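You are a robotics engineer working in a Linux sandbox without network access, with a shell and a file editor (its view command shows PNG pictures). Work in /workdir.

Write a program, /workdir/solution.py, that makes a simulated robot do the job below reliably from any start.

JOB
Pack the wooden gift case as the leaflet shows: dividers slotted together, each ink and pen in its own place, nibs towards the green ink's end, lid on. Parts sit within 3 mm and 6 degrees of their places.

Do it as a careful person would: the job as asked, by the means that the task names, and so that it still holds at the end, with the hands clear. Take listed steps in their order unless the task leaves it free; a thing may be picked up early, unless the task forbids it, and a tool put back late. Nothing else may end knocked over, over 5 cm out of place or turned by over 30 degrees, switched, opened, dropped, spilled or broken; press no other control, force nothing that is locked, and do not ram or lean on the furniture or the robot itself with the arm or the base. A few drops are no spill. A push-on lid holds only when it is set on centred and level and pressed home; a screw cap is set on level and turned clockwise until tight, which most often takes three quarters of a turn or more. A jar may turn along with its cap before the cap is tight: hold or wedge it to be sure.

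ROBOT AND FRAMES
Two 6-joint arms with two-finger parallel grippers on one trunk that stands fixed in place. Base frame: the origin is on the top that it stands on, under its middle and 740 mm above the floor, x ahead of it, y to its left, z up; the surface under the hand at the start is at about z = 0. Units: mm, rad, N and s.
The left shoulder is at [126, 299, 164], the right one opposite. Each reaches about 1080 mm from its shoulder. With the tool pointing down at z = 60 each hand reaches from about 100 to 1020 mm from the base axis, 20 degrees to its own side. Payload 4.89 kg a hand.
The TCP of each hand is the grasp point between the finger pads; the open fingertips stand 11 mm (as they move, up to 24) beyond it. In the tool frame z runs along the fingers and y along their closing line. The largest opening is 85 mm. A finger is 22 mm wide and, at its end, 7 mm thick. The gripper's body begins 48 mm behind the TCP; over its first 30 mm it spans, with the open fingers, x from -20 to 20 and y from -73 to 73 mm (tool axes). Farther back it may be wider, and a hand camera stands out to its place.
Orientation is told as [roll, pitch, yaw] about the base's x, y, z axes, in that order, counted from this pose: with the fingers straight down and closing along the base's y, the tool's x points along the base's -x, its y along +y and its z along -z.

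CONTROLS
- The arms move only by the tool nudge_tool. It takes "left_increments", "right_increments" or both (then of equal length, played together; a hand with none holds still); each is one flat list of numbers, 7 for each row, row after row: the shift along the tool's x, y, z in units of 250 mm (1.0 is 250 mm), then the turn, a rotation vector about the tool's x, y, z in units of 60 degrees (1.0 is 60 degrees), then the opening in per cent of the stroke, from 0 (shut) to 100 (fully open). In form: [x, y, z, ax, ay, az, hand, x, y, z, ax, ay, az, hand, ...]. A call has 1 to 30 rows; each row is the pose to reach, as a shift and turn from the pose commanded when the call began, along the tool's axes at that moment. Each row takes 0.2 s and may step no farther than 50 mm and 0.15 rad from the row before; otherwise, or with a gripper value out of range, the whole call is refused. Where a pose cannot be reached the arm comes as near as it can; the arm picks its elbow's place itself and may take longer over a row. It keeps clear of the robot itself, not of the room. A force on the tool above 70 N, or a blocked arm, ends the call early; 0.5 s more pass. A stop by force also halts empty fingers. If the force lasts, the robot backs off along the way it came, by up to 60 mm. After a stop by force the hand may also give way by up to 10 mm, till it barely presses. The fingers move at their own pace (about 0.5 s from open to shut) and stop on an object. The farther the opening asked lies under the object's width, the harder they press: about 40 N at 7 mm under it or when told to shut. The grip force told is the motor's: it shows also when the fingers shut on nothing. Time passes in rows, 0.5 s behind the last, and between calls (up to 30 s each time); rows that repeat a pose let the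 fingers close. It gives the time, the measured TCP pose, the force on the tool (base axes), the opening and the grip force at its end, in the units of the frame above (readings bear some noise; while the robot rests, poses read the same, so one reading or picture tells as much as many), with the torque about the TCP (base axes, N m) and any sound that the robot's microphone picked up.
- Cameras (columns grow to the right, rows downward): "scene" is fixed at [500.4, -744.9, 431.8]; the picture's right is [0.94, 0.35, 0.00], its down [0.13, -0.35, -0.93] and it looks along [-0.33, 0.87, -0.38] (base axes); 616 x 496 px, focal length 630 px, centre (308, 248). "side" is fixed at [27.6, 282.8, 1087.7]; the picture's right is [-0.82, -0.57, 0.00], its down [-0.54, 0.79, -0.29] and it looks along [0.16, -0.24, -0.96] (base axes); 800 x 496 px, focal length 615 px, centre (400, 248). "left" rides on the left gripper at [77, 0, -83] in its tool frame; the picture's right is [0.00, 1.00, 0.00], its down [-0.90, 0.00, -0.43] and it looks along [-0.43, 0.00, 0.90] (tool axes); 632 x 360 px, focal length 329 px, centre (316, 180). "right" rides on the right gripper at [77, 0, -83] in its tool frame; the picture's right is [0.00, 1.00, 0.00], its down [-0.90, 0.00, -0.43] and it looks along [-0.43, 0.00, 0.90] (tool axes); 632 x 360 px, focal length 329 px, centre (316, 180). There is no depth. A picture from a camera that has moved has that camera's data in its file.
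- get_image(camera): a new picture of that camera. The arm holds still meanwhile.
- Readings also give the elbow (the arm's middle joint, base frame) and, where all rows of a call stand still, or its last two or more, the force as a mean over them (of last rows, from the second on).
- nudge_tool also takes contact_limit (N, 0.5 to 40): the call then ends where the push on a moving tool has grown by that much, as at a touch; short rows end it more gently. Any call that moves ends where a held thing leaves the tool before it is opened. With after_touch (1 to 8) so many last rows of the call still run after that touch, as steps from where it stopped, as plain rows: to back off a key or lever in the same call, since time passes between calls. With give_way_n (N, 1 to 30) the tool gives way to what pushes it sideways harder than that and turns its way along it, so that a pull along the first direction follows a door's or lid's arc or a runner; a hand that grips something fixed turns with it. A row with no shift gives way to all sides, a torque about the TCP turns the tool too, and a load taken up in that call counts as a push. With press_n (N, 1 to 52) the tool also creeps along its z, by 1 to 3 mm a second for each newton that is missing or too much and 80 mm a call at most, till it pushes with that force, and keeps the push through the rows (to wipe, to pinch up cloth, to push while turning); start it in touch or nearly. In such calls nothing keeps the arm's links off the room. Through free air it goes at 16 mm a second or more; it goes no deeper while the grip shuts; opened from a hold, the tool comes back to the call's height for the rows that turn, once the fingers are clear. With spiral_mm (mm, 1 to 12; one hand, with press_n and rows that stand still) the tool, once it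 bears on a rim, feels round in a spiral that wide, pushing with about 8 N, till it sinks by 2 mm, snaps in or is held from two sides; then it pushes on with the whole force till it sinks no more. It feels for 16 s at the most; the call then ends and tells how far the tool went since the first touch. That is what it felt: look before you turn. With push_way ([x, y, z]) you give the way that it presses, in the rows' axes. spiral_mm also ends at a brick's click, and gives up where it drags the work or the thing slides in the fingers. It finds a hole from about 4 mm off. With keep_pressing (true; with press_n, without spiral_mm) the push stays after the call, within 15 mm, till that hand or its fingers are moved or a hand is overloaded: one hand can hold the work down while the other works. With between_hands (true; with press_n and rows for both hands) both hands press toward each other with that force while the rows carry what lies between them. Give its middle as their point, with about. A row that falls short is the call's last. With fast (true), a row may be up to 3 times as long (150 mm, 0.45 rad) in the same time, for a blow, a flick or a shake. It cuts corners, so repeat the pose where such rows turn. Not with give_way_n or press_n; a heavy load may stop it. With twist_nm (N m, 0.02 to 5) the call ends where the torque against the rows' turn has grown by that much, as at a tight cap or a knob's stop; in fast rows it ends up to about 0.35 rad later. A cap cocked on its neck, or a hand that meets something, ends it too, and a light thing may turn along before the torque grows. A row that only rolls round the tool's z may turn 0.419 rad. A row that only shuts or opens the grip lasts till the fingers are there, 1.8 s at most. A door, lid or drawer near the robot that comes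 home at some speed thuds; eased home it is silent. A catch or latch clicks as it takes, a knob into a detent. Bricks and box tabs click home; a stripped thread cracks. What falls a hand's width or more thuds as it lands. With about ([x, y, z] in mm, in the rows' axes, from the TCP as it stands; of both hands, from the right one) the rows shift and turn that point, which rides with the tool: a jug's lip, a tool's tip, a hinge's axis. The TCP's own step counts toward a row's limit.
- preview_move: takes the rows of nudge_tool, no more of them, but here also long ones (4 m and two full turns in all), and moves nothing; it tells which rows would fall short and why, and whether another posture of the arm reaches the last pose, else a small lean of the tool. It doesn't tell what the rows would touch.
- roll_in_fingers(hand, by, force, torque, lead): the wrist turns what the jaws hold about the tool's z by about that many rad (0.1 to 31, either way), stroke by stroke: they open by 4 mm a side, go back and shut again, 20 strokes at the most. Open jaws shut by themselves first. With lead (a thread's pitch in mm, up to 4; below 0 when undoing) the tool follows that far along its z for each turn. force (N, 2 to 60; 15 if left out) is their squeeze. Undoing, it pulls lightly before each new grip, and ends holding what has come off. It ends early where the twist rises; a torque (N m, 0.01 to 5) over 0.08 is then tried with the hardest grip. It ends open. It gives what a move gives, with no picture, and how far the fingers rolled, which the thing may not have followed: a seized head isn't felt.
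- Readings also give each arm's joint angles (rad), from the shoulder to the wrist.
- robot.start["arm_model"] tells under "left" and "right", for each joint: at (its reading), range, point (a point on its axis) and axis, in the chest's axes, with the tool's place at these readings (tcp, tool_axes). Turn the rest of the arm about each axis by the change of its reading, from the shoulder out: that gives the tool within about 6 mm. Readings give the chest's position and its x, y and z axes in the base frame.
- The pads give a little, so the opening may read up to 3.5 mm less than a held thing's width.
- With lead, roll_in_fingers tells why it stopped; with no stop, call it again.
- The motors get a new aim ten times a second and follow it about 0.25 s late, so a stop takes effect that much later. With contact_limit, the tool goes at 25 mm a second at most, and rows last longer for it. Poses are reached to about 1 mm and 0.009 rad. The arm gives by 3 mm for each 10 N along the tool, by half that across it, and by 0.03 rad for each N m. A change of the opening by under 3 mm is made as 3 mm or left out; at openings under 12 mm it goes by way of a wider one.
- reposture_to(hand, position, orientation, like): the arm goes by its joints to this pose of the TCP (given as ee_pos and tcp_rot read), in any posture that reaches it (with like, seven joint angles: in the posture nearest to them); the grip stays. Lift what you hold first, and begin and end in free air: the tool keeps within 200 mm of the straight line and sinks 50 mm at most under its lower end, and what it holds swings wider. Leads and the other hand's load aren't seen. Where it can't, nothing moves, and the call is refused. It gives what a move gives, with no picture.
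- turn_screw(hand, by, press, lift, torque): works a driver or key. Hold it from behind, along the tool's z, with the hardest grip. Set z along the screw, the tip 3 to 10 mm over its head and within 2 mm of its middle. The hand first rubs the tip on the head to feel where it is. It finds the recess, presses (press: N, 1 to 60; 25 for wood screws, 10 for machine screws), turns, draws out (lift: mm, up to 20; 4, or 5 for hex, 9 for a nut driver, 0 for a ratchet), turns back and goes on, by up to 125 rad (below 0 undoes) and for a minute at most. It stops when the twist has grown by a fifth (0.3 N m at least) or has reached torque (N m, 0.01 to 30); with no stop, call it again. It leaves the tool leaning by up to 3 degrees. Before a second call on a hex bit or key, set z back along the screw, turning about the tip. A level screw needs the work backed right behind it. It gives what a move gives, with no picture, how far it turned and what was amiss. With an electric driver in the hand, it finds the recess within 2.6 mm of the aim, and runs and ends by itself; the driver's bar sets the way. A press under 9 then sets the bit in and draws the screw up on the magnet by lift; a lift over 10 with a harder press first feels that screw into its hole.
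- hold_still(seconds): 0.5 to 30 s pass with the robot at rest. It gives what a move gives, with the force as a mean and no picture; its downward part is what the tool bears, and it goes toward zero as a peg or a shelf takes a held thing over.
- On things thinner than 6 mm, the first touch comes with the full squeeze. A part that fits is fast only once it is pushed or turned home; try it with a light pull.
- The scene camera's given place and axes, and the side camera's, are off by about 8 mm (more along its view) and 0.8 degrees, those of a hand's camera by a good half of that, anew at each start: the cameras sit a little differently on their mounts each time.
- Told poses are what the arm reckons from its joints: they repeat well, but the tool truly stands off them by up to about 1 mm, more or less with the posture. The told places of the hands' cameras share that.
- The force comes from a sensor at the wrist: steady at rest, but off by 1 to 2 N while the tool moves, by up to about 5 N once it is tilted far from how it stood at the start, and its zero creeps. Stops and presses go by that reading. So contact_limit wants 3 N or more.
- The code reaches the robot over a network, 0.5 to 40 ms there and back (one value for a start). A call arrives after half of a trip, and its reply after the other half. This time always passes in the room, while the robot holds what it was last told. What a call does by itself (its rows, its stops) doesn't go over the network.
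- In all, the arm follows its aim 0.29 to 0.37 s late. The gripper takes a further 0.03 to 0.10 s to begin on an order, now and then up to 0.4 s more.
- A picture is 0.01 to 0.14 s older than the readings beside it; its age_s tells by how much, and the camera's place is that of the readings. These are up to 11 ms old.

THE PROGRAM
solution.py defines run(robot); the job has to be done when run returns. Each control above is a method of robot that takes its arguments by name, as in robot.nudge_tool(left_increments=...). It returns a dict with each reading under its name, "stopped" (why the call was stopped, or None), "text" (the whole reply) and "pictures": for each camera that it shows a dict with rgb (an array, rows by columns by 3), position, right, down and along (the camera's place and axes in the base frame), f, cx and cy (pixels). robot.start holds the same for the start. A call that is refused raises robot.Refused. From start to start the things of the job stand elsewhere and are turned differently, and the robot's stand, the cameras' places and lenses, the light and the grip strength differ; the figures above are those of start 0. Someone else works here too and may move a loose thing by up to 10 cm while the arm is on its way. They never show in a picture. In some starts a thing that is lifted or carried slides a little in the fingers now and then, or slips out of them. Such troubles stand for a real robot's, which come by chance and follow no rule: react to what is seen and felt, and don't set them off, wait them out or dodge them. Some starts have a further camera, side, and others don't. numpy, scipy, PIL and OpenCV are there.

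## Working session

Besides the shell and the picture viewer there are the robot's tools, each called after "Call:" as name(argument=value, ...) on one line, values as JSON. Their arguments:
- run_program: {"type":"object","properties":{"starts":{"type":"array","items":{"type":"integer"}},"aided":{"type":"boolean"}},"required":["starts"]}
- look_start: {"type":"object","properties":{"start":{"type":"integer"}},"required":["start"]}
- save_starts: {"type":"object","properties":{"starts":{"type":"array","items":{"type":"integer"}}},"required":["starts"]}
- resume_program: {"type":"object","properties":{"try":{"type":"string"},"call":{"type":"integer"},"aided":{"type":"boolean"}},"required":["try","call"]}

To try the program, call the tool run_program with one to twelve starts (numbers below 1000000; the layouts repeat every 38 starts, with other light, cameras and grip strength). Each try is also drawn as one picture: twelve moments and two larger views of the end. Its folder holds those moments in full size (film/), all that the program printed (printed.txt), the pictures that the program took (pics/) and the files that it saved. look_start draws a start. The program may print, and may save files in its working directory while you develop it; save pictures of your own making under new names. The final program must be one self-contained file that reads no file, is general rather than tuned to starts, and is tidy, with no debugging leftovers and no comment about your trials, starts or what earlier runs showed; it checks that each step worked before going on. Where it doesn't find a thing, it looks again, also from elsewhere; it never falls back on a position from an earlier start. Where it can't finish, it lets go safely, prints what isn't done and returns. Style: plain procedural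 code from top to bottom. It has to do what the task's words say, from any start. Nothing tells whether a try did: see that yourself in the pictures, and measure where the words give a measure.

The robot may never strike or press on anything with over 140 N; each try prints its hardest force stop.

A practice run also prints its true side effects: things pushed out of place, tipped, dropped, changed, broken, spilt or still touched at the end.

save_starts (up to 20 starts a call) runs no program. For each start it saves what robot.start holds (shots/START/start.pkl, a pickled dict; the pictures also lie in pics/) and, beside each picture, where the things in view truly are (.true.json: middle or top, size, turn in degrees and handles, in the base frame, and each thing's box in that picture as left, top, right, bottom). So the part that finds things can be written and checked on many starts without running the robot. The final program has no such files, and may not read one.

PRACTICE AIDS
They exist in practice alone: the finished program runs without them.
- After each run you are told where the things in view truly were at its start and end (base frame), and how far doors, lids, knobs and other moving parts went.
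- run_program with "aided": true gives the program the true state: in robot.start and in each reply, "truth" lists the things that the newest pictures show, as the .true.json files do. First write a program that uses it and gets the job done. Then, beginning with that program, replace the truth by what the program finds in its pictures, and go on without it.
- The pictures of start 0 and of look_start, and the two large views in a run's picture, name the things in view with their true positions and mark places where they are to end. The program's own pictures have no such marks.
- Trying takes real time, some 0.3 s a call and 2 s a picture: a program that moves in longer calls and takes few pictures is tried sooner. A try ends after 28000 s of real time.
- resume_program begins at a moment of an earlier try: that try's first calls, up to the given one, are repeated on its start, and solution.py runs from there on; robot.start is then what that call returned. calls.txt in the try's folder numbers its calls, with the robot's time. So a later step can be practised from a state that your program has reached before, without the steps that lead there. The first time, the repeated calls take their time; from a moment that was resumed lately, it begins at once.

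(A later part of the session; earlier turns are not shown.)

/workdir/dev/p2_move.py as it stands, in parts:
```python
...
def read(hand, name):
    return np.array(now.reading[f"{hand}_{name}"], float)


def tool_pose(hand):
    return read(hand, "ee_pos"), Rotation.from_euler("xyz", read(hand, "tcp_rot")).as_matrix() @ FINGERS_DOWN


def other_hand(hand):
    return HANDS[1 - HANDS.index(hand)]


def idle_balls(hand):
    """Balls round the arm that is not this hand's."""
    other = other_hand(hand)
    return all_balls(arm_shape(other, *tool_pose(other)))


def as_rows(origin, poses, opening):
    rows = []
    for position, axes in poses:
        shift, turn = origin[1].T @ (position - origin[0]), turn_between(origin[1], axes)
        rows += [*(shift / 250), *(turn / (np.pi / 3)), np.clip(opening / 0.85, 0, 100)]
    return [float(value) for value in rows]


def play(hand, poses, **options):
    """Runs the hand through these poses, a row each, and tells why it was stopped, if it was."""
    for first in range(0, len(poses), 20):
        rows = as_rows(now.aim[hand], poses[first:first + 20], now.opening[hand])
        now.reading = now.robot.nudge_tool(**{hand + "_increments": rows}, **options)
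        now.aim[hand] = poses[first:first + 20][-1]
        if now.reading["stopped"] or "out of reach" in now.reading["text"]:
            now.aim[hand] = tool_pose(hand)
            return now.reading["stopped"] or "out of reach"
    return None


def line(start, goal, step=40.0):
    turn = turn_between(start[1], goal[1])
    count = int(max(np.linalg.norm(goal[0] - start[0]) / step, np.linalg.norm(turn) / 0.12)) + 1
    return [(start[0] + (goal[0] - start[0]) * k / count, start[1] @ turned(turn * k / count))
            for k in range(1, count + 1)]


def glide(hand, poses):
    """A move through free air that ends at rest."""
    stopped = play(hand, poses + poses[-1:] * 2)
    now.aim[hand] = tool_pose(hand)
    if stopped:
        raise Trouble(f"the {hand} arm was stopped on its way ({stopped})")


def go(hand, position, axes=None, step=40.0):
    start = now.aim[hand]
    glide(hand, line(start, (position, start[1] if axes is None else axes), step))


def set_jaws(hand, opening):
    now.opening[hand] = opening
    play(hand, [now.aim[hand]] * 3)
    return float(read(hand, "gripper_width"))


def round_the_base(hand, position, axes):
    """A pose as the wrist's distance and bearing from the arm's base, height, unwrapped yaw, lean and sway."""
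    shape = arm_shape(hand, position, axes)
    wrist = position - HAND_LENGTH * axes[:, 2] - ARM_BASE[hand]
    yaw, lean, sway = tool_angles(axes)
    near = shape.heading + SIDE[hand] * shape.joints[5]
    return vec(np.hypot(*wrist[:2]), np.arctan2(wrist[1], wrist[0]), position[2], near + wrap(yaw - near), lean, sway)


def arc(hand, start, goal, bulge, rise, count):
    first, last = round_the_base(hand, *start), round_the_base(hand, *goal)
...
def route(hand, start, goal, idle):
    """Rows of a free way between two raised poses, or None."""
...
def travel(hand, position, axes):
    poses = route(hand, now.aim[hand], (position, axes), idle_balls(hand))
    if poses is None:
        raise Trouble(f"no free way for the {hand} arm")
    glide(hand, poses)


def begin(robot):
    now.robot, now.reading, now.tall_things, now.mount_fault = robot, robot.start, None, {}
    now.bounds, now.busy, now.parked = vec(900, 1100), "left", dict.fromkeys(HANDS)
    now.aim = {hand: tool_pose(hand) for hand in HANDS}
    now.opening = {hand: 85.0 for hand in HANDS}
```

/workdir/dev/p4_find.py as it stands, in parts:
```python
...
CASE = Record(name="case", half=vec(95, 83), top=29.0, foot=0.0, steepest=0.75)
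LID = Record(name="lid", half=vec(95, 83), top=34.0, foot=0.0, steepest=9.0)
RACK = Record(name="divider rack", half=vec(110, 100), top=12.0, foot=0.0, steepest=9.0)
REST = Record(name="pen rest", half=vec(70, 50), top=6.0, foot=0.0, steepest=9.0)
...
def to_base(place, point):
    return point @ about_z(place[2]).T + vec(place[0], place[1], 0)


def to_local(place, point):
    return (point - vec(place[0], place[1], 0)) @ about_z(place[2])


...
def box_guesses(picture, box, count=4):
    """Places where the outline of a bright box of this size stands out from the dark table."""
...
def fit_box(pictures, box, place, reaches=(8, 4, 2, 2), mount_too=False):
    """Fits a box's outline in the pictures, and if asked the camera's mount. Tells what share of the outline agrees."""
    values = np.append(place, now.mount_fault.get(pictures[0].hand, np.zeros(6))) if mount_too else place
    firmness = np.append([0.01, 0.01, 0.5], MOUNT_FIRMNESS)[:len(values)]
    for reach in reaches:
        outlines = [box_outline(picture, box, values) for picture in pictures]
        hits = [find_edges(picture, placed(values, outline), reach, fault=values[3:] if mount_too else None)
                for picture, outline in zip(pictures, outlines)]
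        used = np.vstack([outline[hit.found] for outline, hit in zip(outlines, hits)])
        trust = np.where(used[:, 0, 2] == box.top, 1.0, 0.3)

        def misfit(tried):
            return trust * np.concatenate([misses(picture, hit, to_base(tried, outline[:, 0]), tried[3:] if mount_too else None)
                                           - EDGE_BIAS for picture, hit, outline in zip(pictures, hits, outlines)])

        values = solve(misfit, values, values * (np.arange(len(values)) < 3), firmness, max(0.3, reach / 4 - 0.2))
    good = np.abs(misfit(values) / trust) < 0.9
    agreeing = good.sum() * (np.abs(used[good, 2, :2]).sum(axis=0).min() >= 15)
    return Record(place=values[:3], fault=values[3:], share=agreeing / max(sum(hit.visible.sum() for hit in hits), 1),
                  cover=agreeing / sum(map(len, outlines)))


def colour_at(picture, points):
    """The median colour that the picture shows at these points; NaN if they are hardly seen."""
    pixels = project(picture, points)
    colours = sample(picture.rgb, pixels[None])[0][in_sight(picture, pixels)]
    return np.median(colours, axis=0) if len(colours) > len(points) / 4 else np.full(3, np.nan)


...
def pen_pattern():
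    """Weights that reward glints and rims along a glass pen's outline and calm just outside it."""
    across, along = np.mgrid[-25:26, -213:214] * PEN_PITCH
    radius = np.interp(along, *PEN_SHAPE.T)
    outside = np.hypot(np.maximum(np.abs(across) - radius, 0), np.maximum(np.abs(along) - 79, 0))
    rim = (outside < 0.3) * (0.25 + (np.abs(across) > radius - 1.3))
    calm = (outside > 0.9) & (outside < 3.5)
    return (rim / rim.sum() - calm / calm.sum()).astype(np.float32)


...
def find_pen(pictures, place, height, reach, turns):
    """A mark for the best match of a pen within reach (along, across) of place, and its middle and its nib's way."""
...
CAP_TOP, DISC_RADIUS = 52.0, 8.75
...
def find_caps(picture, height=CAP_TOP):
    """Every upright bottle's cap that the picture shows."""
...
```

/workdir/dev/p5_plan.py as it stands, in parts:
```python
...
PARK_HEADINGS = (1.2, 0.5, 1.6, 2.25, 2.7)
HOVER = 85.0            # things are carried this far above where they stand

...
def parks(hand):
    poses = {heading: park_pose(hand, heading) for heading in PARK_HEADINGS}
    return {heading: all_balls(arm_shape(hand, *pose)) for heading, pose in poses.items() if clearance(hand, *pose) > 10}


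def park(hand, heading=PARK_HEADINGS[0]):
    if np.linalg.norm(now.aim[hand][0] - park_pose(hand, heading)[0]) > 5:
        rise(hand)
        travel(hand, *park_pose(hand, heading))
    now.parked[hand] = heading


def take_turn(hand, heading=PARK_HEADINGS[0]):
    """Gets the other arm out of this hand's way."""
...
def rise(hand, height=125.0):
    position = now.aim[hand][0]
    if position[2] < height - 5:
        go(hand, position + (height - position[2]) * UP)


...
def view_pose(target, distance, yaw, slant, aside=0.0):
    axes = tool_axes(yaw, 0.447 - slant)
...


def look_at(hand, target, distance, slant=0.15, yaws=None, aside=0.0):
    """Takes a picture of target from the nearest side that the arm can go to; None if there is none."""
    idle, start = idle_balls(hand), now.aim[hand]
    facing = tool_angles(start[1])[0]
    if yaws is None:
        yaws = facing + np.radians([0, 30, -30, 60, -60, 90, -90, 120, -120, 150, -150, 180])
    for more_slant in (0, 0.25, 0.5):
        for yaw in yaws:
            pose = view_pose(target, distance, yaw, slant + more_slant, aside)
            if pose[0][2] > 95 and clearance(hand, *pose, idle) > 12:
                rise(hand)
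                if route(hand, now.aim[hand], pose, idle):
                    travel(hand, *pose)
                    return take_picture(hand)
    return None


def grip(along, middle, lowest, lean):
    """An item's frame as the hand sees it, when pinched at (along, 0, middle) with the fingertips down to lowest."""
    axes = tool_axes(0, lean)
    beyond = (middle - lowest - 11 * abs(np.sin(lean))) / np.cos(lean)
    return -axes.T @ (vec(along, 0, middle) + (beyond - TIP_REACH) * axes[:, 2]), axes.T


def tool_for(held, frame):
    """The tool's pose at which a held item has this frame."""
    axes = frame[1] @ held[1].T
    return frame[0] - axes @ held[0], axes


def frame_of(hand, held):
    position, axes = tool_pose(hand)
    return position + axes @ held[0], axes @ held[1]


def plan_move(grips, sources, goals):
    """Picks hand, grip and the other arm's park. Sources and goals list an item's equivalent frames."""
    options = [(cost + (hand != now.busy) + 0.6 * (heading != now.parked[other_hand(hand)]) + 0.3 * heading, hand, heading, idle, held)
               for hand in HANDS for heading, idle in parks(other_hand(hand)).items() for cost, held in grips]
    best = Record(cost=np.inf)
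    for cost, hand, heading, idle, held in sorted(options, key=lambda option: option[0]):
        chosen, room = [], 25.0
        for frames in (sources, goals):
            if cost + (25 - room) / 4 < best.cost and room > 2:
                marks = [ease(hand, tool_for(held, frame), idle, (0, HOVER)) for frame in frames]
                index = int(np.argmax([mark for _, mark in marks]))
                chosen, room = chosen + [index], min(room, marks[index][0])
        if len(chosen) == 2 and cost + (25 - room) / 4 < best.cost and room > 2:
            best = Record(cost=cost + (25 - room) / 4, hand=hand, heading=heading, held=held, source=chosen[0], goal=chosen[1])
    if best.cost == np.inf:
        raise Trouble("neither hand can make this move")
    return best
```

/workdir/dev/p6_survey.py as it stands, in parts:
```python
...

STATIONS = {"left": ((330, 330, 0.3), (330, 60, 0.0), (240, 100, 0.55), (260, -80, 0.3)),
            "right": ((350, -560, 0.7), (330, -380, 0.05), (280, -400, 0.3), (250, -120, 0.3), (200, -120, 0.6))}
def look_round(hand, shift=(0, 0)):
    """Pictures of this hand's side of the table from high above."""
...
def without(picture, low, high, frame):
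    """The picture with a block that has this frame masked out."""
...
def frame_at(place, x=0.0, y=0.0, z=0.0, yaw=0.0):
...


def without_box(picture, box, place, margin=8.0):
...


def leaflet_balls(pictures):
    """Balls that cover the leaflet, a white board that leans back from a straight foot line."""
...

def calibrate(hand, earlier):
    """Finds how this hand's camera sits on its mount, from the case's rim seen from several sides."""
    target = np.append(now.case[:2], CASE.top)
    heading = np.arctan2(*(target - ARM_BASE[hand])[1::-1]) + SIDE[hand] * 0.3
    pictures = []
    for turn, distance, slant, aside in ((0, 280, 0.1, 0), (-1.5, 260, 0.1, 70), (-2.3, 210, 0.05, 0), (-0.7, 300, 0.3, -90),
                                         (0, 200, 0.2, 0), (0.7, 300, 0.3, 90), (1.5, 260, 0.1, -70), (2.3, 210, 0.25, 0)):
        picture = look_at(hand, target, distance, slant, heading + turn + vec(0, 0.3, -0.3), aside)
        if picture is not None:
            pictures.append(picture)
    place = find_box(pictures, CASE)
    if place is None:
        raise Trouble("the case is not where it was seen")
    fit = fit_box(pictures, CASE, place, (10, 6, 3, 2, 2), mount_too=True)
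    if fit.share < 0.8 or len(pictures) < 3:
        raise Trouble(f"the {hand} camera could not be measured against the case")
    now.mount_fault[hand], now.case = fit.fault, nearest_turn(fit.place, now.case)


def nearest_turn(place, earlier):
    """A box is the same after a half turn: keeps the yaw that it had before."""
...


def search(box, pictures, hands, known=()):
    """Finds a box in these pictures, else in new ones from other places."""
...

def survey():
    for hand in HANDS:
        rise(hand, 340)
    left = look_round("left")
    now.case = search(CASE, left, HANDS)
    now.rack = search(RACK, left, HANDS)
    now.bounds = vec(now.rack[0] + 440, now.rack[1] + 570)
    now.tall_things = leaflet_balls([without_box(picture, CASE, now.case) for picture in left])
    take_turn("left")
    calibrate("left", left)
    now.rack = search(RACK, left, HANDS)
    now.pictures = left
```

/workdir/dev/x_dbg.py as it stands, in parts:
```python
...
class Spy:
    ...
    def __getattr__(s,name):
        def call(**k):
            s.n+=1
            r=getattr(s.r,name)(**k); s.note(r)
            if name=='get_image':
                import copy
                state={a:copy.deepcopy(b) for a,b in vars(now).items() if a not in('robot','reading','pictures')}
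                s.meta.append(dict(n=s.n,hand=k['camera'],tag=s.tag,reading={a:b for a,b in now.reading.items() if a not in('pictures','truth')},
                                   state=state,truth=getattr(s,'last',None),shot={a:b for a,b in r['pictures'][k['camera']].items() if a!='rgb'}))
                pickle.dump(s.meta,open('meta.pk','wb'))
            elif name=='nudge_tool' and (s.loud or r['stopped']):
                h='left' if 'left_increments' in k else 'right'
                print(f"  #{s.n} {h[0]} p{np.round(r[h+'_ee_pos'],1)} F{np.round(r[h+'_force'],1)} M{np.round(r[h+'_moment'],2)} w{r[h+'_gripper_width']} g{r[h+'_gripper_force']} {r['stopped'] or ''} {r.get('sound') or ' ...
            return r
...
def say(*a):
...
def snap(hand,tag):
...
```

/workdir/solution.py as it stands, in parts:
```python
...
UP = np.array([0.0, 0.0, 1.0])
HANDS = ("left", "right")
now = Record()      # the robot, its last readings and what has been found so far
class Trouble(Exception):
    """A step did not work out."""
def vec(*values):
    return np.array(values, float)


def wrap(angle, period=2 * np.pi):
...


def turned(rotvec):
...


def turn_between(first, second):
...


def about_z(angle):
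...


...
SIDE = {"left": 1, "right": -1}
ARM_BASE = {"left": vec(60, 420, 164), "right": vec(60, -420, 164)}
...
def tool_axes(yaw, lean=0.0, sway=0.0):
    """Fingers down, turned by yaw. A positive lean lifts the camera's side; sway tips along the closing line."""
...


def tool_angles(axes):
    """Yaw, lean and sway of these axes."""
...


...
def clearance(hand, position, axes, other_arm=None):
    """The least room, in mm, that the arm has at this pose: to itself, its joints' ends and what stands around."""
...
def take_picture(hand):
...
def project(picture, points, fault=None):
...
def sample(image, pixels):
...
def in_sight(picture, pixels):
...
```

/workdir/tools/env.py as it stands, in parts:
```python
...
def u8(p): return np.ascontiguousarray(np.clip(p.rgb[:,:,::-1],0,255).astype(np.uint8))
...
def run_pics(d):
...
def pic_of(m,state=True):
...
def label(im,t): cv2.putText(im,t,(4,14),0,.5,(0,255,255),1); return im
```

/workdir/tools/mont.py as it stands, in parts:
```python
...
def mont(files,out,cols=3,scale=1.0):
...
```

```bash
cd /workdir; python - <<'E'
s=open('dev/p2_move.py').read()
a=s.index('def play('); b=s.index('def line(')
s=s[:a]+'''def nearest_on(path, reached):
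    """The pose along a path that lies nearest to the reached one."""
    poses = [pose for first, second in zip(path, path[1:]) for pose in line(first, second, 0.2)]
    return min(poses, key=lambda pose: np.linalg.norm(pose[0] - reached[0]))


def play(hand, poses, **options):
    """Runs the hand through these poses, a row each, and tells why it was stopped, if it was."""
    for first in range(0, len(poses), 24):
        path = [now.aim[hand]] + poses[first:first + 24]
        rows = as_rows(path[0], path[1:], now.opening[hand])
        now.reading = now.robot.nudge_tool(**{hand + "_increments": rows}, **options)
        stopped = now.reading["stopped"] or ("out of reach" if "out of reach" in now.reading["text"] else None)
        now.aim[hand] = path[-1]
        if stopped:
            now.aim[hand] = nearest_on(path, tool_pose(hand)) if "as was asked" in stopped else tool_pose(hand)
            return stopped
    return None


def mend_aim(hand):
    """The arm stops up to half a step of its drives off its aim; any more than that is a fault of the reckoning."""
    (position, axes), reached = now.aim[hand], tool_pose(hand)
    shift, turn = reached[0] - position, turn_between(axes, reached[1])
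    now.aim[hand] = position + shift - 0.85 * shift.clip(-0.6, 0.6), axes @ turned(turn - 0.85 * turn.clip(-0.005, 0.005))


'''+s[b:]
s=s.replace('''    now.aim[hand] = tool_pose(hand)
    if stopped:
        raise Trouble(f"the {hand} arm was stopped on its way ({stopped})")
''','''    if stopped:
        raise Trouble(f"the {hand} arm was stopped on its way ({stopped})")
    mend_aim(hand)
''')
s=s.replace('''    play(hand, [now.aim[hand]] * 3)
    return float(read(hand, "gripper_width"))
''','''    play(hand, [now.aim[hand]] * 3)
    return float(read(hand, "gripper_width"))


def feel_way(hand, waypoints, step, limit):
    """Moves through the waypoints until the push has grown by limit. Tells how far above the last one it ended."""
    poses = [pose for start, goal in zip([now.aim[hand]] + waypoints, waypoints) for pose in line(start, goal, step)]
    play(hand, poses + poses[-1:], contact_limit=limit)
    return tool_pose(hand)[0][2] - waypoints[-1][0][2]


def raised(pose, height):
    return pose[0] + height * UP, pose[1]
''')
open('dev/p2_move.py','w').write(s)

s=open('dev/p4_find.py').read()
s=s.replace('''    agreeing = good.sum() * (np.abs(used[good, 2, :2]).sum(axis=0).min() >= 15)
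    return Record(place=values[:3], fault=values[3:], share=agreeing / max(sum(hit.visible.sum() for hit in hits), 1),
                  cover=agreeing / sum(map(len, outlines)))
''','''    firm = np.abs(used[good, 2, :2]).sum(axis=0).min() >= 15
    return Record(place=values[:3], fault=values[3:], share=good.sum() / max(sum(hit.visible.sum() for hit in hits), 1),
                  cover=firm * good.sum() / sum(map(len, outlines)))
''')
s=s.replace('''    calm = (outside > 0.9) & (outside < 3.5)
    return (rim''','''    calm = ((outside > 0.9) & (outside < 3.5)) * 1.0
    rim[along < -74] *= 3
    calm[(along < -79.5) & (np.abs(across) < 2.5)] = 3
    return (rim''')
s+='''

INK_HUES = {"red": 1, "orange": 24, "yellow": 49, "green": 130, "teal": 182, "blue": 228, "purple": 270, "pink": 334}


def ink_of(cap):
    hue, saturation, _ = cv2.cvtColor(cap.colour.astype(np.float32)[None, None], cv2.COLOR_RGB2HSV)[0, 0]
    return min(INK_HUES, key=lambda ink: abs(wrap(hue - INK_HUES[ink], 360)) + 60 * abs(saturation - (0.4 if ink == "pink" else 0.72)))


def divider_end(picture, frame, half):
    """By how much a divider's end at -x lies inward of where its frame puts it; None if no end is seen."""
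    along = np.arange(22, -22, -0.1) - half
    pixels = np.array([project(picture, frame[0] + np.outer(along, frame[1][:, 0]) + side * frame[1][:, 1])
                       for side in np.linspace(-1, 1, 7)])
    colours = np.log(sample(picture.rgb, pixels).mean(axis=0) + 12)
    steps = np.linalg.norm(colours[8:] - colours[:-8], axis=1) * in_sight(picture, pixels[3, 8:])
    before = np.maximum.accumulate(np.concatenate([np.zeros(14), steps[:-14]]))
    best = np.argmax(steps - 2.5 * before)
    return along[best + 4] + half if steps[best] > 0.1 + 1.5 * before[best] else None
'''
open('dev/p4_find.py','w').write(s)

s=open('dev/p5_plan.py').read()
a=s.index('def look_at('); b=s.index('def grip(')
s=s[:a]+'''def look_at(hand, target, distance, slant=0.15, yaws=None, aside=0.0):
    """Takes a picture of target from the nearest side that the arm can go to; None if there is none."""
    idle = idle_balls(hand)
    if yaws is None:
        yaws = tool_angles(now.aim[hand][1])[0] + ROUND_ABOUT
    for more_slant in (0, 0.25, -0.3):
        for yaw in yaws:
            pose = view_pose(target, distance, yaw, slant + more_slant, aside)
            if pose[0][2] > 95 and clearance(hand, *pose, idle) > 8:
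                rise(hand)
                if route(hand, now.aim[hand], pose, idle):
                    travel(hand, *pose)
                    return take_picture(hand)
    return None


def best_viewer(target, distance, hands=HANDS):
    """Makes room for the hand that has the freest view of target, and tells which it is."""
    poses = [view_pose(target, distance, yaw, 0.15) for yaw in ROUND_ABOUT]
    _, hand, heading = max((min(sum(clearance(hand, *pose, idle) > 8 for pose in poses), 9) + 3 * (hand == now.busy)
                            + (heading == now.parked[other_hand(hand)]) - 0.1 * heading - 9 * (clearance(hand, *poses[0]) < -150),
                            hand, heading) for hand in hands for heading, idle in parks(other_hand(hand)).items())
    take_turn(hand, heading)
    return hand


'''+s[b:]
s=s.replace("HOVER = 85.0 ","ROUND_ABOUT = np.radians([0, 30, -30, 60, -60, 90, -90, 120, -120, 150, -150, 180])\nHOVER = 85.0 ")
s=s.replace('''def frame_of(hand, held):''','''def held_as(hand, frame):
    position, axes = tool_pose(hand)
    return (frame[0] - position) @ axes, axes.T @ frame[1]


def frame_of(hand, held):''')
s=s.replace('''def grip(along, middle, lowest, lean):
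    """An item's frame as the hand sees it, when pinched at (along, 0, middle) with the fingertips down to lowest."""
    axes = tool_axes(0, lean)''','''def grip(along, middle, lowest, lean, yaw=0.0):
    """An item's frame as the hand sees it, when pinched at (along, 0, middle) with the fingertips down to lowest."""
    axes = tool_axes(yaw, lean)''')
s=s.replace('''        raise Trouble("neither hand can make this move")
''','''        raise Trouble("neither hand can make this move")
    take_turn(best.hand, best.heading)
''')
s=s.replace('''    """Picks hand, grip and the other arm's park. Sources and goals list an item's equivalent frames."""''','''    """Chooses hand and grip and parks the other arm to suit. Sources and goals list an item's equivalent frames."""''')
open('dev/p5_plan.py','w').write(s)

s=open('dev/p6_survey.py').read()
s=s.replace("def calibrate(hand, earlier):","def calibrate(hand):")
s=s.replace('''    heading = np.arctan2(*(target - ARM_BASE[hand])[1::-1]) + SIDE[hand] * 0.3
''','''    best_viewer(target, 250, [hand])
    heading = np.arctan2(*(target - ARM_BASE[hand])[1::-1]) + SIDE[hand] * 0.3
''')
a=s.index('def survey(')
s=s[:a]+'''def track(picture, box, earlier):
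    """A box's place in a picture, at or near where it was before; None if it is not seen well."""
    fit = fit_box([picture], box, earlier, (6, 3, 2, 2))
    if fit.share < 0.8 or fit.cover == 0:
        fits = [fit_box([picture], box, guess) for guess in box_guesses(picture, box) if np.hypot(*(guess - earlier)[:2]) < 150]
        fit = max([fit] + fits, key=lambda fit: fit.share * fit.cover)
    return nearest_turn(fit.place, earlier) if fit.share > 0.65 and fit.cover > 0.3 else None


def look_for(hand, box, earlier, hide=lambda picture: picture, yaw=None):
    """Measures a box from above, from ever higher and from other sides until it shows well."""
    yaw = tool_angles(now.aim[hand][1])[0] if yaw is None else yaw
    for distance, turn in ((240, 0), (330, 0), (420, 0.8), (330, -1.6)):
        picture = look_at(hand, np.append(earlier[:2], box.top), distance, 0.25, yaw + turn + ROUND_ABOUT)
        place = None if picture is None else track(hide(picture), box, earlier)
        if place is not None and np.hypot(*(place - earlier)[:2]) < 30:
            return place, picture
        earlier = earlier if place is None else place
    raise Trouble(f"the {box.name} is not where it was")


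def note_inks(pictures):
    """Notes where each bottle outside the case stands, from the picture that sees it most nearly from above."""
    sightings = [(np.hypot(*(cap.middle - picture.position)[:2]), cap) for picture in pictures for cap in find_caps(picture)
                 if np.any(np.abs(to_local(now.case, cap.middle)[:2]) > CASE.half + 8)]
    for _, cap in sorted(sightings, key=lambda sighting: -sighting[0]):
        now.inks[ink_of(cap)] = cap.middle
    return {ink_of(cap) for _, cap in sightings}


def sort_rack(picture):
    """Which slot of the rack holds which kind of divider: the long ones are paler than the rack, the notched ones redder."""
    def greenness(across, height):
        points = [to_base(now.rack, vec(along, across, height)) for along in np.linspace(-70, 70, 40)]
        colour = colour_at(picture, np.array(points))
        return colour[1] / colour[0]

    rack = np.nanmedian([greenness(across, RACK.top) for across in (-94, -60, -20, 20, 60, 94)])
    shades = {across: greenness(across, RACKED_TOP) / rack for across in (-80, -40, 0, 40, 80)}
    print(shades)
    return {"long": [across for across, shade in shades.items() if shade > 1.12],
            "notched": [across for across, shade in shades.items() if shade < 0.92]}


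def survey():
    for hand in HANDS:
        rise(hand, 340)
    left = look_round("left")
    now.case = search(CASE, left, HANDS)
    now.rack = search(RACK, left, HANDS)
    now.bounds = vec(now.rack[0] + 440, now.rack[1] + 570)
    now.tall_things = leaflet_balls([without_box(picture, CASE, now.case) for picture in left])
    calibrate("left")
    now.rack, picture = look_for("left", RACK, now.rack)
    now.slots = sort_rack(picture)
    now.rest = search(REST, left, ["left"], [(RACK, now.rack), (CASE, now.case)])
    right = look_round("right")
    calibrate("right")
    now.lid = search(LID, right + left, HANDS[::-1], [(RACK, now.rack), (CASE, now.case)])
    now.inks = {}
    note_inks(right + left)

'''
s=s.replace("STATIONS = {","RACKED_TOP = 33.0\nSTATIONS = {")
open('dev/p6_survey.py','w').write(s)
E
cat > dev/p7_task.py <<'E'

# ---------------------------------------------------------------- handling

SHELF = 34.5            # the top of the dividers in the case
LEANS = (0, 0.15, -0.15, 0.3, -0.3, 0.45, -0.45, 0.6, -0.6)


def reach_for(plan, frame, opening, spot, heights=(HOVER, 22.0)):
    """Comes down over an item in steps, looking at it after each. Gives its frame as last seen."""
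    hand = plan.hand
    rise(hand)
    now.opening[hand] = opening
    for height in heights:
        (travel if height == heights[0] else go)(hand, *raised(tool_for(plan.held, frame), height))
        seen = spot(take_picture(hand), frame)
        if seen is None or np.linalg.norm(seen[0] - frame[0]) > 15:
            raise Trouble("it is not where it was seen before")
        frame = seen
    return frame


def pick_up(plan, frame, width):
    """Grips the item that has this frame and lifts it. Gives its frame as the hand sees it."""
    hand, pose = plan.hand, tool_for(plan.held, frame)
    go(hand, *raised(pose, 20))
    if feel_way(hand, [pose], 4, 6) > 2:
        raise Trouble("the fingers met something on their way down")
    if abs(set_jaws(hand, 0) - width) > 3.5:
        set_jaws(hand, width + 16)
        raise Trouble("the fingers did not get hold of it")
    position, axes = held_as(hand, frame)
    go(hand, *raised(pose, 12), step=4)
    go(hand, *raised(pose, HOVER), step=25)
    return position * [1, 0, 1], axes


def let_go(hand, opening):
    set_jaws(hand, opening)
    go(hand, *raised(now.aim[hand], 24), step=8)
    go(hand, *raised(now.aim[hand], HOVER - 24))


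def shifted(frame, along):
    return frame[0] + along * frame[1][:, 0], frame[1]


def over_case(plan, goal, hide):
    """Measures the case with the load in the hand, facing as it will when it sets the load down."""
    yaw = tool_angles(tool_for(plan.held, goal)[1])[0]
    now.case, picture = look_for(plan.hand, CASE, now.case, hide, yaw)
    return picture


def slide_in(hand, held, seat, half):
    """Lowers a divider's near end into its groove, draws it against that wall, then levels it and lets it down."""
    corner = vec(-half, 0, -29)

    def pose(inward, height, tilt):
        axes = seat[1] @ turned([0, -tilt, 0])
        return tool_for(held, (seat[0] + seat[1] @ (corner + [inward, 0, height]) - axes @ corner, axes))

    travel(hand, *raised(pose(1.5, 0, 0.08), HOVER))
    go(hand, *pose(1.5, 38, 0.08))
    feel_way(hand, [pose(1.5, 16, 0.08), pose(-1.5, 16, 0.08), pose(-2.3, 15.5, 0), pose(-2.8, 10, 0), pose(-2.3, 6, 0),
                    pose(-2.3, -2.5, 0)], 1.2, 10)
    return frame_of(hand, held)[0][2] - seat[0][2]


def set_divider(kind, slot, x, y, yaw):
    half = 89.5 if kind == "long" else 77.5
    grips = [(10 * abs(lean), grip(72 - half, -9, -18.5, lean)) for lean in LEANS]
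    sources = [frame_at(now.rack, 0, slot, RACKED_TOP, turn) for turn in (0, np.pi)]

    def seats():
        return [frame_at(now.case, x, y, SHELF, yaw + turn) for turn in (0, np.pi)]

    def spot(picture, frame):
        end = divider_end(picture, frame, half)
        say("end", end)
        return None if end is None else shifted(frame, end)

    plan = plan_move(grips, sources, seats())
    hand = plan.hand
    say(kind, slot, hand, plan.heading, plan.cost, tool_angles(plan.held[1].T)[1])
    held = pick_up(plan, reach_for(plan, sources[plan.source], 26, spot, [HOVER]), 4)
    held = held[0], plan.held[1]
    picture = over_case(plan, seats()[plan.goal], lambda picture: without(picture, vec(-half - 9, -5, -32), vec(half + 9, 5, 3), frame_of(hand, held)))
    frame = spot(picture, frame_of(hand, held))
    if frame is None:
        raise Trouble("the divider is not as it was in the fingers")
    held = held_as(hand, frame)
    short = slide_in(hand, held, seats()[plan.goal], half)
    say("short", short)
    let_go(hand, 16)
    snap(hand, "after")


def pen_frame(place, height):
    return frame_at(place, z=height)


def set_pen(across, y):
    hand = best_viewer(np.append(now.rest[:2], 23), 170, ["left"])
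    middle = to_base(now.rest, vec(0, across, 23))
    pictures = [look_at(hand, middle, distance, slant, now.rest[2] + np.pi / 2 + wrap(-now.rest[2] - np.pi / 2 + np.pi / 2, np.pi) * 0 + vec(np.pi, 0) * 1 + 0, 0)
                for distance, slant in ((165, 0.05), (200, 0.2))]
    pictures = [picture for picture in pictures if picture is not None]
    marks = [find_pen(pictures, vec(middle[0], middle[1], now.rest[2] + turn), 23, vec(45, 9), np.radians(np.arange(-9, 9.1, 0.5))) for turn in (0, np.pi)]
    mark, place = max(marks, key=lambda found: found[0])
    say("pen", marks[0][0], marks[1][0], place)
    source = pen_frame(place, 23)
    grips = [(10 * abs(lean), grip(along, 0, -7.5, lean, yaw)) for lean in LEANS[:3] for along, yaw in ((-22, 0), (22, np.pi))
             if abs(to_local(now.rest, shifted(source, along)[0])[0]) < 30]

    def seat():
        return frame_at(now.case, 0, y, 31.5)

    plan = plan_move(grips, [source], [seat()])
    hand = plan.hand
    say(hand, plan.heading, plan.cost, plan.held[0])
    held = pick_up(plan, reach_for(plan, source, 26, lambda picture, frame: frame), 8)
    say("width", read(hand, "gripper_width"))
    snap(hand, "pen lifted")
    held = held[0], plan.held[1]
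    over_case(plan, seat(), lambda picture: without(picture, vec(-88, -8, -7), vec(88, 8, 7), frame_of(hand, held)))
    pose = tool_for(held, seat())
    travel(hand, *raised(pose, HOVER))
    go(hand, *raised(pose, 14))
    short = feel_way(hand, [raised(pose, -2.5)], 1.0, 3.5) - 2.5
    say("short", short)
    let_go(hand, 15)
    snap(hand, "pen after")
    look_at(hand, seat()[0], 165, 0.1, now.case[2] + np.pi / 2 + vec(0, np.pi))


def set_ink(ink, x, y):
    spins = np.radians(np.arange(0, 360, 20))
    grips = [(10 * abs(lean), grip(0, -6, -13, lean)) for lean in LEANS]
    sources = [(now.inks[ink], about_z(spin)) for spin in spins]

    def seats():
        return [frame_at(now.case, x, y, 5.5 + CAP_TOP, spin) for spin in spins]

    def spot(picture, frame):
        caps = [cap for cap in find_caps(picture) if ink_of(cap) == ink]
        if not caps:
            return None
        say("cap", caps[0].middle - frame[0], caps[0].radius)
        now.inks[ink] = caps[0].middle
        return caps[0].middle, frame[1]

    plan = plan_move(grips, sources, seats())
    hand = plan.hand
    say(ink, hand, plan.heading, plan.cost, tool_angles(plan.held[1].T)[1])
    held = pick_up(plan, reach_for(plan, sources[plan.source], 44, spot), 21.5)
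    say("width", read(hand, "gripper_width"))
    picture = over_case(plan, seats()[plan.goal], lambda picture: without(picture, vec(-22, -22, -56), vec(22, 22, 0), frame_of(hand, held)))
    pose = tool_for(held, seats()[plan.goal])
    travel(hand, *raised(pose, HOVER))
    go(hand, *raised(pose, 36))
    short = feel_way(hand, [raised(pose, -2.5)], 1.5, 6) - 2.5
    say("short", short)
    let_go(hand, 34)
    snap(hand, "ink after")


def set_lid():
    grips = [(10 * abs(lean) + abs(wrap(yaw, np.pi / 2)), grip(0, -7, -14.5, lean, yaw)) for lean in LEANS[:5] for yaw in np.radians([0, 45, 90, 135])]
    hand = best_viewer(np.append(now.case[:2], CASE.top), 240)
    now.case, _ = look_for(hand, CASE, now.case)
    sources = [frame_at(now.lid, z=52, yaw=turn) for turn in (0, np.pi)]

    def seats():
        return [frame_at(now.case, z=52 + CASE.top, yaw=turn) for turn in (0, np.pi)]

    def spot(picture, frame):
        fit = fit_box([picture], LID, vec(frame[0][0], frame[0][1], np.arctan2(frame[1][1, 0], frame[1][0, 0])), (6, 3, 2, 2))
        say("lid", fit.place - now.lid, fit.share, fit.cover)
        return frame_at(fit.place, z=52) if fit.share > 0.7 else None

    plan = plan_move(grips, sources, seats())
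    hand = plan.hand
    now.lid, _ = look_for(hand, LID, now.lid, yaw=tool_angles(tool_for(plan.held, sources[plan.source])[1])[0])
    sources = [frame_at(now.lid, z=52, yaw=turn) for turn in (0, np.pi)]
    say("lid", hand, plan.heading, plan.cost, tool_angles(plan.held[1].T))
    held = pick_up(plan, reach_for(plan, sources[plan.source], 44, spot), 22)
    snap(hand, "lid lifted")
    pose = tool_for(held, seats()[plan.goal])
    travel(hand, *raised(pose, HOVER))
    snap(hand, "lid over")
    go(hand, *raised(pose, 12))
    now.robot.loud = True
    short = feel_way(hand, [raised(pose, -2.5)], 1.0, 10) - 2.5
    say("short", short, now.reading["text"][:300])
    short = feel_way(hand, [raised(pose, -12)], 1.0, 25) - 12
    say("short", short, now.reading["text"][:300])
    let_go(hand, 40)
    snap(hand, "lid after")

E
cat > dev/x_t3.py <<'E'
def run(robot):
    robot=Spy(robot); begin(robot)
    survey(); say('case',now.case,'rack',now.rack,'rest',now.rest,'lid',now.lid,now.slots,{k:v[:2].round(1).tolist() for k,v in now.inks.items()})
    jobs=[(set_divider,'long',s,0,y,0) for s,y in zip(now.slots['long'],(32,-32))]
    jobs+=[(set_divider,'notched',s,x,0,np.pi/2) for s,x in zip(now.slots['notched'],(0,44,-44))]
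    near=np.sign(to_local(now.rest,np.append(now.rack[:2],0))[1])
    jobs+=[(set_pen,22*near,12.5),(set_pen,-22*near,-12.5)]
    jobs+=[(set_ink,ink,(-66,-22,22,66)[k%4],54 if k<4 else -54) for k,ink in enumerate(INK_HUES)]
    jobs+=[(set_lid,)]
    for job in jobs:
        for k in range(2):
            try:
                robot.tag=job[0].__name__; job[0](*job[1:]); break
            except Trouble as t:
                say('TROUBLE',t)
                if read(now.busy,'gripper_force')>10: return
    for h in HANDS: park(h)
E
sed -i 's/now.robot.tag=tag; p=take_picture(hand); now.robot.tag=.."*; return p/old=now.robot.tag; now.robot.tag=tag; p=take_picture(hand); now.robot.tag=old; return p/; s/{r\[.stopped.\] or ..}/{(r["stopped"] or "")[:90]}/' dev/x_dbg.py; python - <<'E'
s=open('/workdir/dev/x_dbg.py').read()
s=s.replace('{(r["stopped"] or "")[:90]}',"{(r['stopped'] or '')[:90]}").replace("(s.loud or r['stopped'])","(s.loud or r['stopped'] and 'as was asked' not in r['stopped'] or r.get('sound'))")
open('/workdir/dev/x_dbg.py','w').write(s)
s=open('/workdir/dev/p7_task.py').read()
s=s.replace("now.rest[2] + np.pi / 2 + wrap(-now.rest[2] - np.pi / 2 + np.pi / 2, np.pi) * 0 + vec(np.pi, 0) * 1 + 0, 0)","wrap(now.rest[2] + np.pi / 2, np.pi) + vec(0, np.pi))")
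open('/workdir/dev/p7_task.py','w').write(s)
E
cat dev/p[0-9]*.py dev/x_dbg.py dev/x_t3.py > solution.py; python -c "import solution"; python -m pyflakes solution.py 2>/dev/null | head
```

```text
(no output)
```

Call:
run_program(starts=[10], aided=true)

```text
start 10: the program ran to its end; ended at 661 s after 388 calls; force stops 0; side effects: none; picture: runs/009_start10/film.png
truly, at the start (base frame, mm): wooden gift case middle [271.0, -24.0, 18.0], turned 173.0 degrees; long divider middle [365.0, 200.0, 19.0], turned -90.0 degrees; long divider middle [405.0, 200.0, 19.0], turned -90.0 degrees; notched divider middle [245.0, 200.0, 19.0], turned -90.0 degrees; notched divider middle [285.0, 200.0, 19.0], turned -90.0 degrees; notched divider middle [325.0, 200.0, 19.0], turned -90.0 degrees; small red ink bottle middle [275.0, -181.0, 26.0], turned -7.0 degrees; small orange ink bottle middle [78.0, -204.0, 26.0], turned 145.0 degrees; small yellow ink bottle middle [132.0, -280.0, 26.0], turned -148.0 degrees; small green ink bottle middle [469.0, -172.0, 26.0], turned -115.0 degrees; small teal ink bottle middle [232.0, -465.0, 26.0], turned -60.0 degrees; small blue ink bottle middle [232.0, -399.0, 26.0], turned -98.0 degrees; small purple ink bottle middle [335.0, -228.0, 26.0], turned -8.0 degrees; small pink ink bottle middle [200.0, -334.0, 26.0], turned -13.0 degrees; blue gift pen middle [466.0, 256.0, 23.0], turned -93.0 degrees; red gift pen middle [514.0, 266.0, 23.0], turned 84.0 degrees
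truly, at the end (base frame, mm): wooden gift case middle [271.0, -27.0, 18.0], turned 172.0 degrees; long divider middle [277.0, 5.0, 20.0], turned 172.0 degrees; long divider middle [267.0, -59.0, 20.0], turned 172.0 degrees; notched divider middle [315.0, -37.0, 37.0], turned -99.0 degrees; notched divider middle [228.0, -20.0, 20.0], turned -99.0 degrees; notched divider middle [271.0, -27.0, 20.0], turned -99.0 degrees; small red ink bottle middle [328.0, -90.0, 31.0], turned 44.0 degrees; small orange ink bottle middle [285.0, -84.0, 31.0], turned 172.0 degrees; small yellow ink bottle middle [241.0, -77.0, 31.0], turned -100.0 degrees; small green ink bottle middle [198.0, -72.0, 31.0], turned -150.0 degrees; small teal ink bottle middle [345.0, 17.0, 31.0], turned -48.0 degrees; small blue ink bottle middle [301.0, 23.0, 31.0], turned -87.0 degrees; small purple ink bottle middle [257.0, 29.0, 31.0], turned 23.0 degrees; small pink ink bottle middle [214.0, 35.0, 31.0], turned -162.0 degrees; blue gift pen middle [268.0, -41.0, 39.0], turned -9.0 degrees; red gift pen middle [272.0, -15.0, 38.0], turned -8.0 degrees
0s] cap [-0.41 -0.08  0.  ] 8.89
[244 412s] cap [-0.02 -0.02  0.  ] 8.97
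[249 420s] width 22.0
[255 433s] short -0.5
[260 443s] green left 0.5 0.75 0.0
[262 446s] cap [-0.69  0.03  0.  ] 8.87
[264 447s] cap [56.25 56.72  0.  ] 8.97
[264 447s] TROUBLE it is not where it was seen before
[264 447s] green left 0.5 0.34 0.0
[267 451s] cap [-0.12 -0.    0.  ] 8.87
[269 452s] cap [-0.06 -0.25  0.  ] 8.96
[274 461s] width 22.0
[280 474s] short -0.4
[286 486s] teal right 1.2 4.36 0.3
[288 488s] cap [0.13 0.1  0.  ] 8.57
[290 490s] cap [0.15 0.3  0.  ] 8.76
[295 499s] width 21.5
[301 513s] short -0.6
[305 518s] blue right 1.2 3.36 0.3
[307 522s] cap [0.04 0.44 0.  ] 8.54
[309 523s] cap [0.26 0.41 0.  ] 8.69
[314 532s] width 22.0
[320 546s] short -0.7
[324 551s] purple right 1.2 0.36 0.0
[326 554s] cap [0.73 0.81 0.  ] 8.58
[328 555s] cap [0.16 0.15 0.  ] 8.72
[333 564s] width 22.0
[339 576s] short -0.6
[343 581s] pink right 1.2 3.43 -0.3
[346 589s] cap [-0.48  0.01  0.  ] 8.76
[348 590s] cap [ 0.14 -0.28  0.  ] 8.81
[353 599s] width 21.5
[360 617s] short -0.5
[368 628s] lid right 1.2 0.36 [-0.  0.  0.]
[370 629s] lid [0.55 0.17 0.  ] 1.0 0.61
[372 631s] lid [0.19 0.07 0.  ] 1.0 0.5
  #382 r p[271.5 -27.5  96.6] F[ 0.2 -0.7  1.2] M[0.02 0.   0.  ] w21.5 g32.6 stopped in row 11 (right hand): the force on the tool changed by as much as was asked; the 
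[382 647s] short 6.0 clock: 647.3
left_ee_pos: [252.5, 545.4, 319.3]
left_tcp_rot: [-0.005, -0.002, 1.197]
left_force: [-0.4, -0.5, -0.5]
left_moment: [0.09, -0.07, -0.01]
left_gripper_width: 34.5
left_gripper_force: 0.1
left_joint angles: [-1.206, -0.77, 0.0, 2.103, 1.337, 1.566, -0.009]
left_elbow: [-39.0, 141.2, 469.
  #383 r p[272.1 -27.2  92.7] F[-0.3 -0.4  0.8] M[-0.02 -0.09  0.06] w22.0 g32.7 stopped in row 17 (right hand): the force on the tool changed by as much as was asked; the 
[383 651s] short 2.1 clock: 651.2
left_ee_pos: [252.5, 545.4, 319.3]
left_tcp_rot: [-0.005, -0.002, 1.197]
left_force: [-0.4, -0.6, -0.7]
left_moment: [0.11, -0.07, -0.02]
left_gripper_width: 34.5
left_gripper_force: 0.1
left_joint angles: [-1.206, -0.77, 0.0, 2.103, 1.337, 1.566, -0.009]
left_elbow: [-39.0, 141.2, 469.
  #384 r p[271.2 -27.4  92.9] F[ 0.2 -0.5 -0.2] M[0.06 0.   0.02] w40.0 g0.1  
  #385 r p[271.1 -27.6 116.6] F[ 0.4 -0.5 -0.3] M[0.05 0.04 0.01] w40.0 g0.0  
  #386 r p[271.1 -26.9 177.8] F[-0.6 -0.8 -1.1] M[ 0.11 -0.12 -0.01] w40.0 g0.1  
  #388 r p[ 252.4 -544.7  320.2] F[ 0.4 -0.3 -0.3] M[0.04 0.04 0.01] w40.0 g0.1
```

```bash
cd /workdir; cp solution.py dev/solution_v1.py; head -48 runs/009_start10/printed.txt | cut -c1-260
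```

```text
{-80: np.float32(1.1783912), -40: np.float32(1.1501777), 0: np.float32(0.78727984), 40: np.float32(0.8203767), 80: np.float32(0.83706486)}
[66 98s] case [270.64 -23.55   3.02] rack [324.07 199.5    1.57] rest [488.76 239.13   1.57] lid [ 4.5067e+02 -4.4133e+02  3.0000e-01] {'long': [-80, -40], 'notched': [0, 40, 80]} {'teal': [231.9, -465.7], 'orange': [78.1, -204.7], 'purple': [334.4, -228.7], '
[66 98s] long -80 right 1.2 0.36 0.0
[68 104s] end 1.0
[75 117s] end -3.7
[79 129s] short 8.52
[83 134s] long -40 right 1.2 0.36 0.0
[85 138s] end 1.1
[92 150s] end -3.8
[96 163s] short 7.39
[100 168s] notched 0 right 1.2 0.36 0.0
[102 172s] end 1.0
[109 183s] end 0.1
[112 192s] short 23.88
[117 201s] notched 40 left 1.2 1.36 0.0
[119 207s] end -0.3
[126 218s] end -1.0
[130 229s] short 15.99
[134 234s] notched 80 left 1.2 0.36 0.0
[136 236s] end -0.1
[143 248s] end -7.4
[146 255s] short 29.99
[152 264s] pen 0.09592972 0.15208568 [465.22 255.85   4.73]
[152 264s] left 1.2 0.36 [-22.    0.   16.5]
[162 279s] width 9.9
[168 290s] short 1.06
[177 303s] pen 0.09656049 0.15543938 [512.61 266.72   4.65]
[177 303s] left 1.2 0.36 [-22.    0.   16.5]
[187 318s] width 9.9
[193 329s] short 1.36
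[200 340s] red left 0.5 0.75 0.0
[203 343s] cap [-0.53 -0.17  0.  ] 8.87
[205 345s] cap [-0.45 -0.25  0.  ] 8.94
[210 354s] width 22.0
[216 366s] short -0.8
[221 377s] orange left 2.7 1.41 0.0
[223 379s] cap [-0.66 -0.13  0.  ] 8.87
[225 381s] cap [0.19 0.09 0.  ] 8.96
[230 389s] width 22.0
[236 402s] short -0.4
[240 407s] yellow left 2.7 2.31 -0.15
[242 410s] cap [-0.41 -0.08  0.  ] 8.89
[244 412s] cap [-0.02 -0.02  0.  ] 8.97
[249 420s] width 22.0
[255 433s] short -0.5
[260 443s] green left 0.5 0.75 0.0
[262 446s] cap [-0.69  0.03  0.  ] 8.87
[264 447s] cap [56.25 56.72  0.  ] 8.97
```

View /workdir/runs/009_start10/film.png

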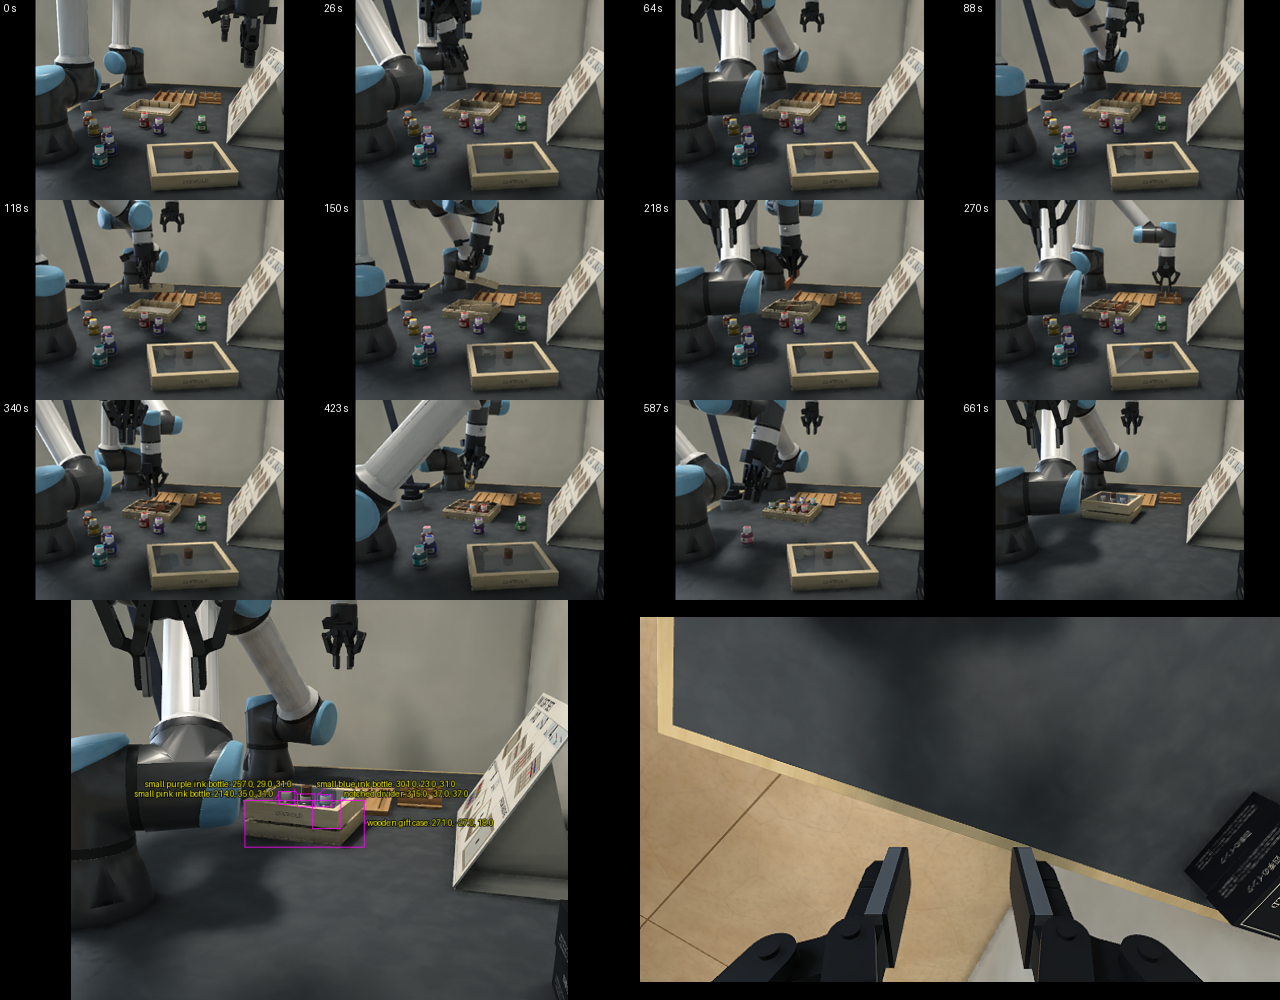

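```bash
cd /workdir; python - <<'E'
exec(open('tools/env.py').read())
M=run_pics('runs/009_start10')
ims=[]
for m in M:
    if 66<m.n<150:
        p=pic_of(m); P,R=tool_pose(m.hand)
        d=[k for k in m.truth if 'divider' in k['name']]
        k=min(d,key=lambda k:np.linalg.norm(np.array(k['centre'])-P))
        print(m.n,m.tag,m.hand,P.round(1),tool_angles(R).round(2),m.reading[m.hand+'_gripper_width'],((np.array(k['centre'])-P)@R).round(1),{a:b for a,b in k.items() if a not in('box','name','size')})
        if m.n in (68,75,109,126,143,150,117): ims.append(label(u8(p),str(m.n)))
mont(ims[:6],'view/a.png',2)
E
```

```text
68 set_divider right [403.5 182.3 123.5] [ 1.57  0.   -0.  ] 26.1 [-17.9  -1.  104.5] {'centre': [405.0, 200.0, 19.0], 'yaw': -90.0, 'tilt': 0, 'foot_top_z': [4.0, 33.0]}
75 set_divider right [270.9 -23.5 164.5] [-0.13  0.19 -0.  ] 4.1 [-18.6  -0.6  20.3] {'centre': [285.0, -26.0, 141.0], 'yaw': 173.0, 'tilt': 11, 'foot_top_z': [110.0, 173.0]}
83 after right [249.4 -53.4 133.2] [-0.13  0.    0.  ] 15.9 [-18.8  -0.4 101.2] {'centre': [268.0, -56.0, 32.0], 'yaw': 173.0, 'tilt': 8, 'foot_top_z': [5.0, 58.0]}
85 set_divider right [363.6 181.9 123.7] [ 1.57 -0.    0.  ] 26.1 [-17.8  -1.4 104.8] {'centre': [365.0, 200.0, 19.0], 'yaw': -90.0, 'tilt': 0, 'foot_top_z': [4.0, 33.0]}
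92 set_divider right [270.2 -23.6 164.9] [-0.13  0.2  -0.  ] 4.1 [-17.4  -0.6  20.9] {'centre': [283.0, -26.0, 141.0], 'yaw': 173.0, 'tilt': 12, 'foot_top_z': [108.0, 175.0]}
100 after right [256.8  10.8 132. ] [-0.13  0.    0.  ] 15.9 [-16.6  -0.7 102. ] {'centre': [273.0, 8.0, 30.0], 'yaw': 173.0, 'tilt': 7, 'foot_top_z': [5.0, 56.0]}
102 set_divider right [323.9 193.9 123.7] [1.57 0.01 0.  ] 26.1 [ -6.6  -1.3 104.7] {'centre': [325.0, 200.0, 19.0], 'yaw': -90.0, 'tilt': 0, 'foot_top_z': [4.0, 33.0]}
109 set_divider right [268.8 -23.5 165.5] [1.44 0.2  0.  ] 4.1 [-5.5  0.  19.8] {'centre': [269.0, -22.0, 145.0], 'yaw': -98.0, 'tilt': 11, 'foot_top_z': [115.0, 174.0]}
116 after right [267.6 -34.  147.7] [ 1.44 -0.07 -0.  ] 15.9 [ -1.1   1.  118. ] {'centre': [268.0, -25.0, 30.0], 'yaw': -98.0, 'tilt': 3, 'foot_top_z': [15.0, 45.0]}
119 set_divider left [283.6 204.5 123.6] [-1.57 -0.    0.  ] 25.5 [ -4.1   1.4 104.6] {'centre': [285.0, 200.0, 19.0], 'yaw': -90.0, 'tilt': 0, 'foot_top_z': [4.0, 33.0]}
126 set_divider left [268.8 -23.8 165.2] [-1.71  0.19 -0.  ] 4.1 [-4.2  0.3 20.8] {'centre': [269.0, -24.0, 144.0], 'yaw': -98.0, 'tilt': 11, 'foot_top_z': [115.0, 174.0]}
134 after left [225.4 -13.6 141.6] [-1.7 -0.   0. ] 15.9 [ -5.2   0.2 117.6] {'centre': [225.0, -19.0, 24.0], 'yaw': -97.0, 'tilt': 3, 'foot_top_z': [9.0, 39.0]}
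136 set_divider left [244.2 204.3 124. ] [-1.57  0.   -0.  ] 26.1 [ -4.7   1.2 105. ] {'centre': [245.0, 200.0, 19.0], 'yaw': -90.0, 'tilt': 0, 'foot_top_z': [4.0, 33.0]}
143 set_divider left [268.2 -25.7 164.7] [-1.7  0.2  0. ] 4.1 [-6.   0.6 34.2] {'centre': [269.0, -25.0, 130.0], 'yaw': -97.0, 'tilt': 11, 'foot_top_z': [101.0, 159.0]}
```

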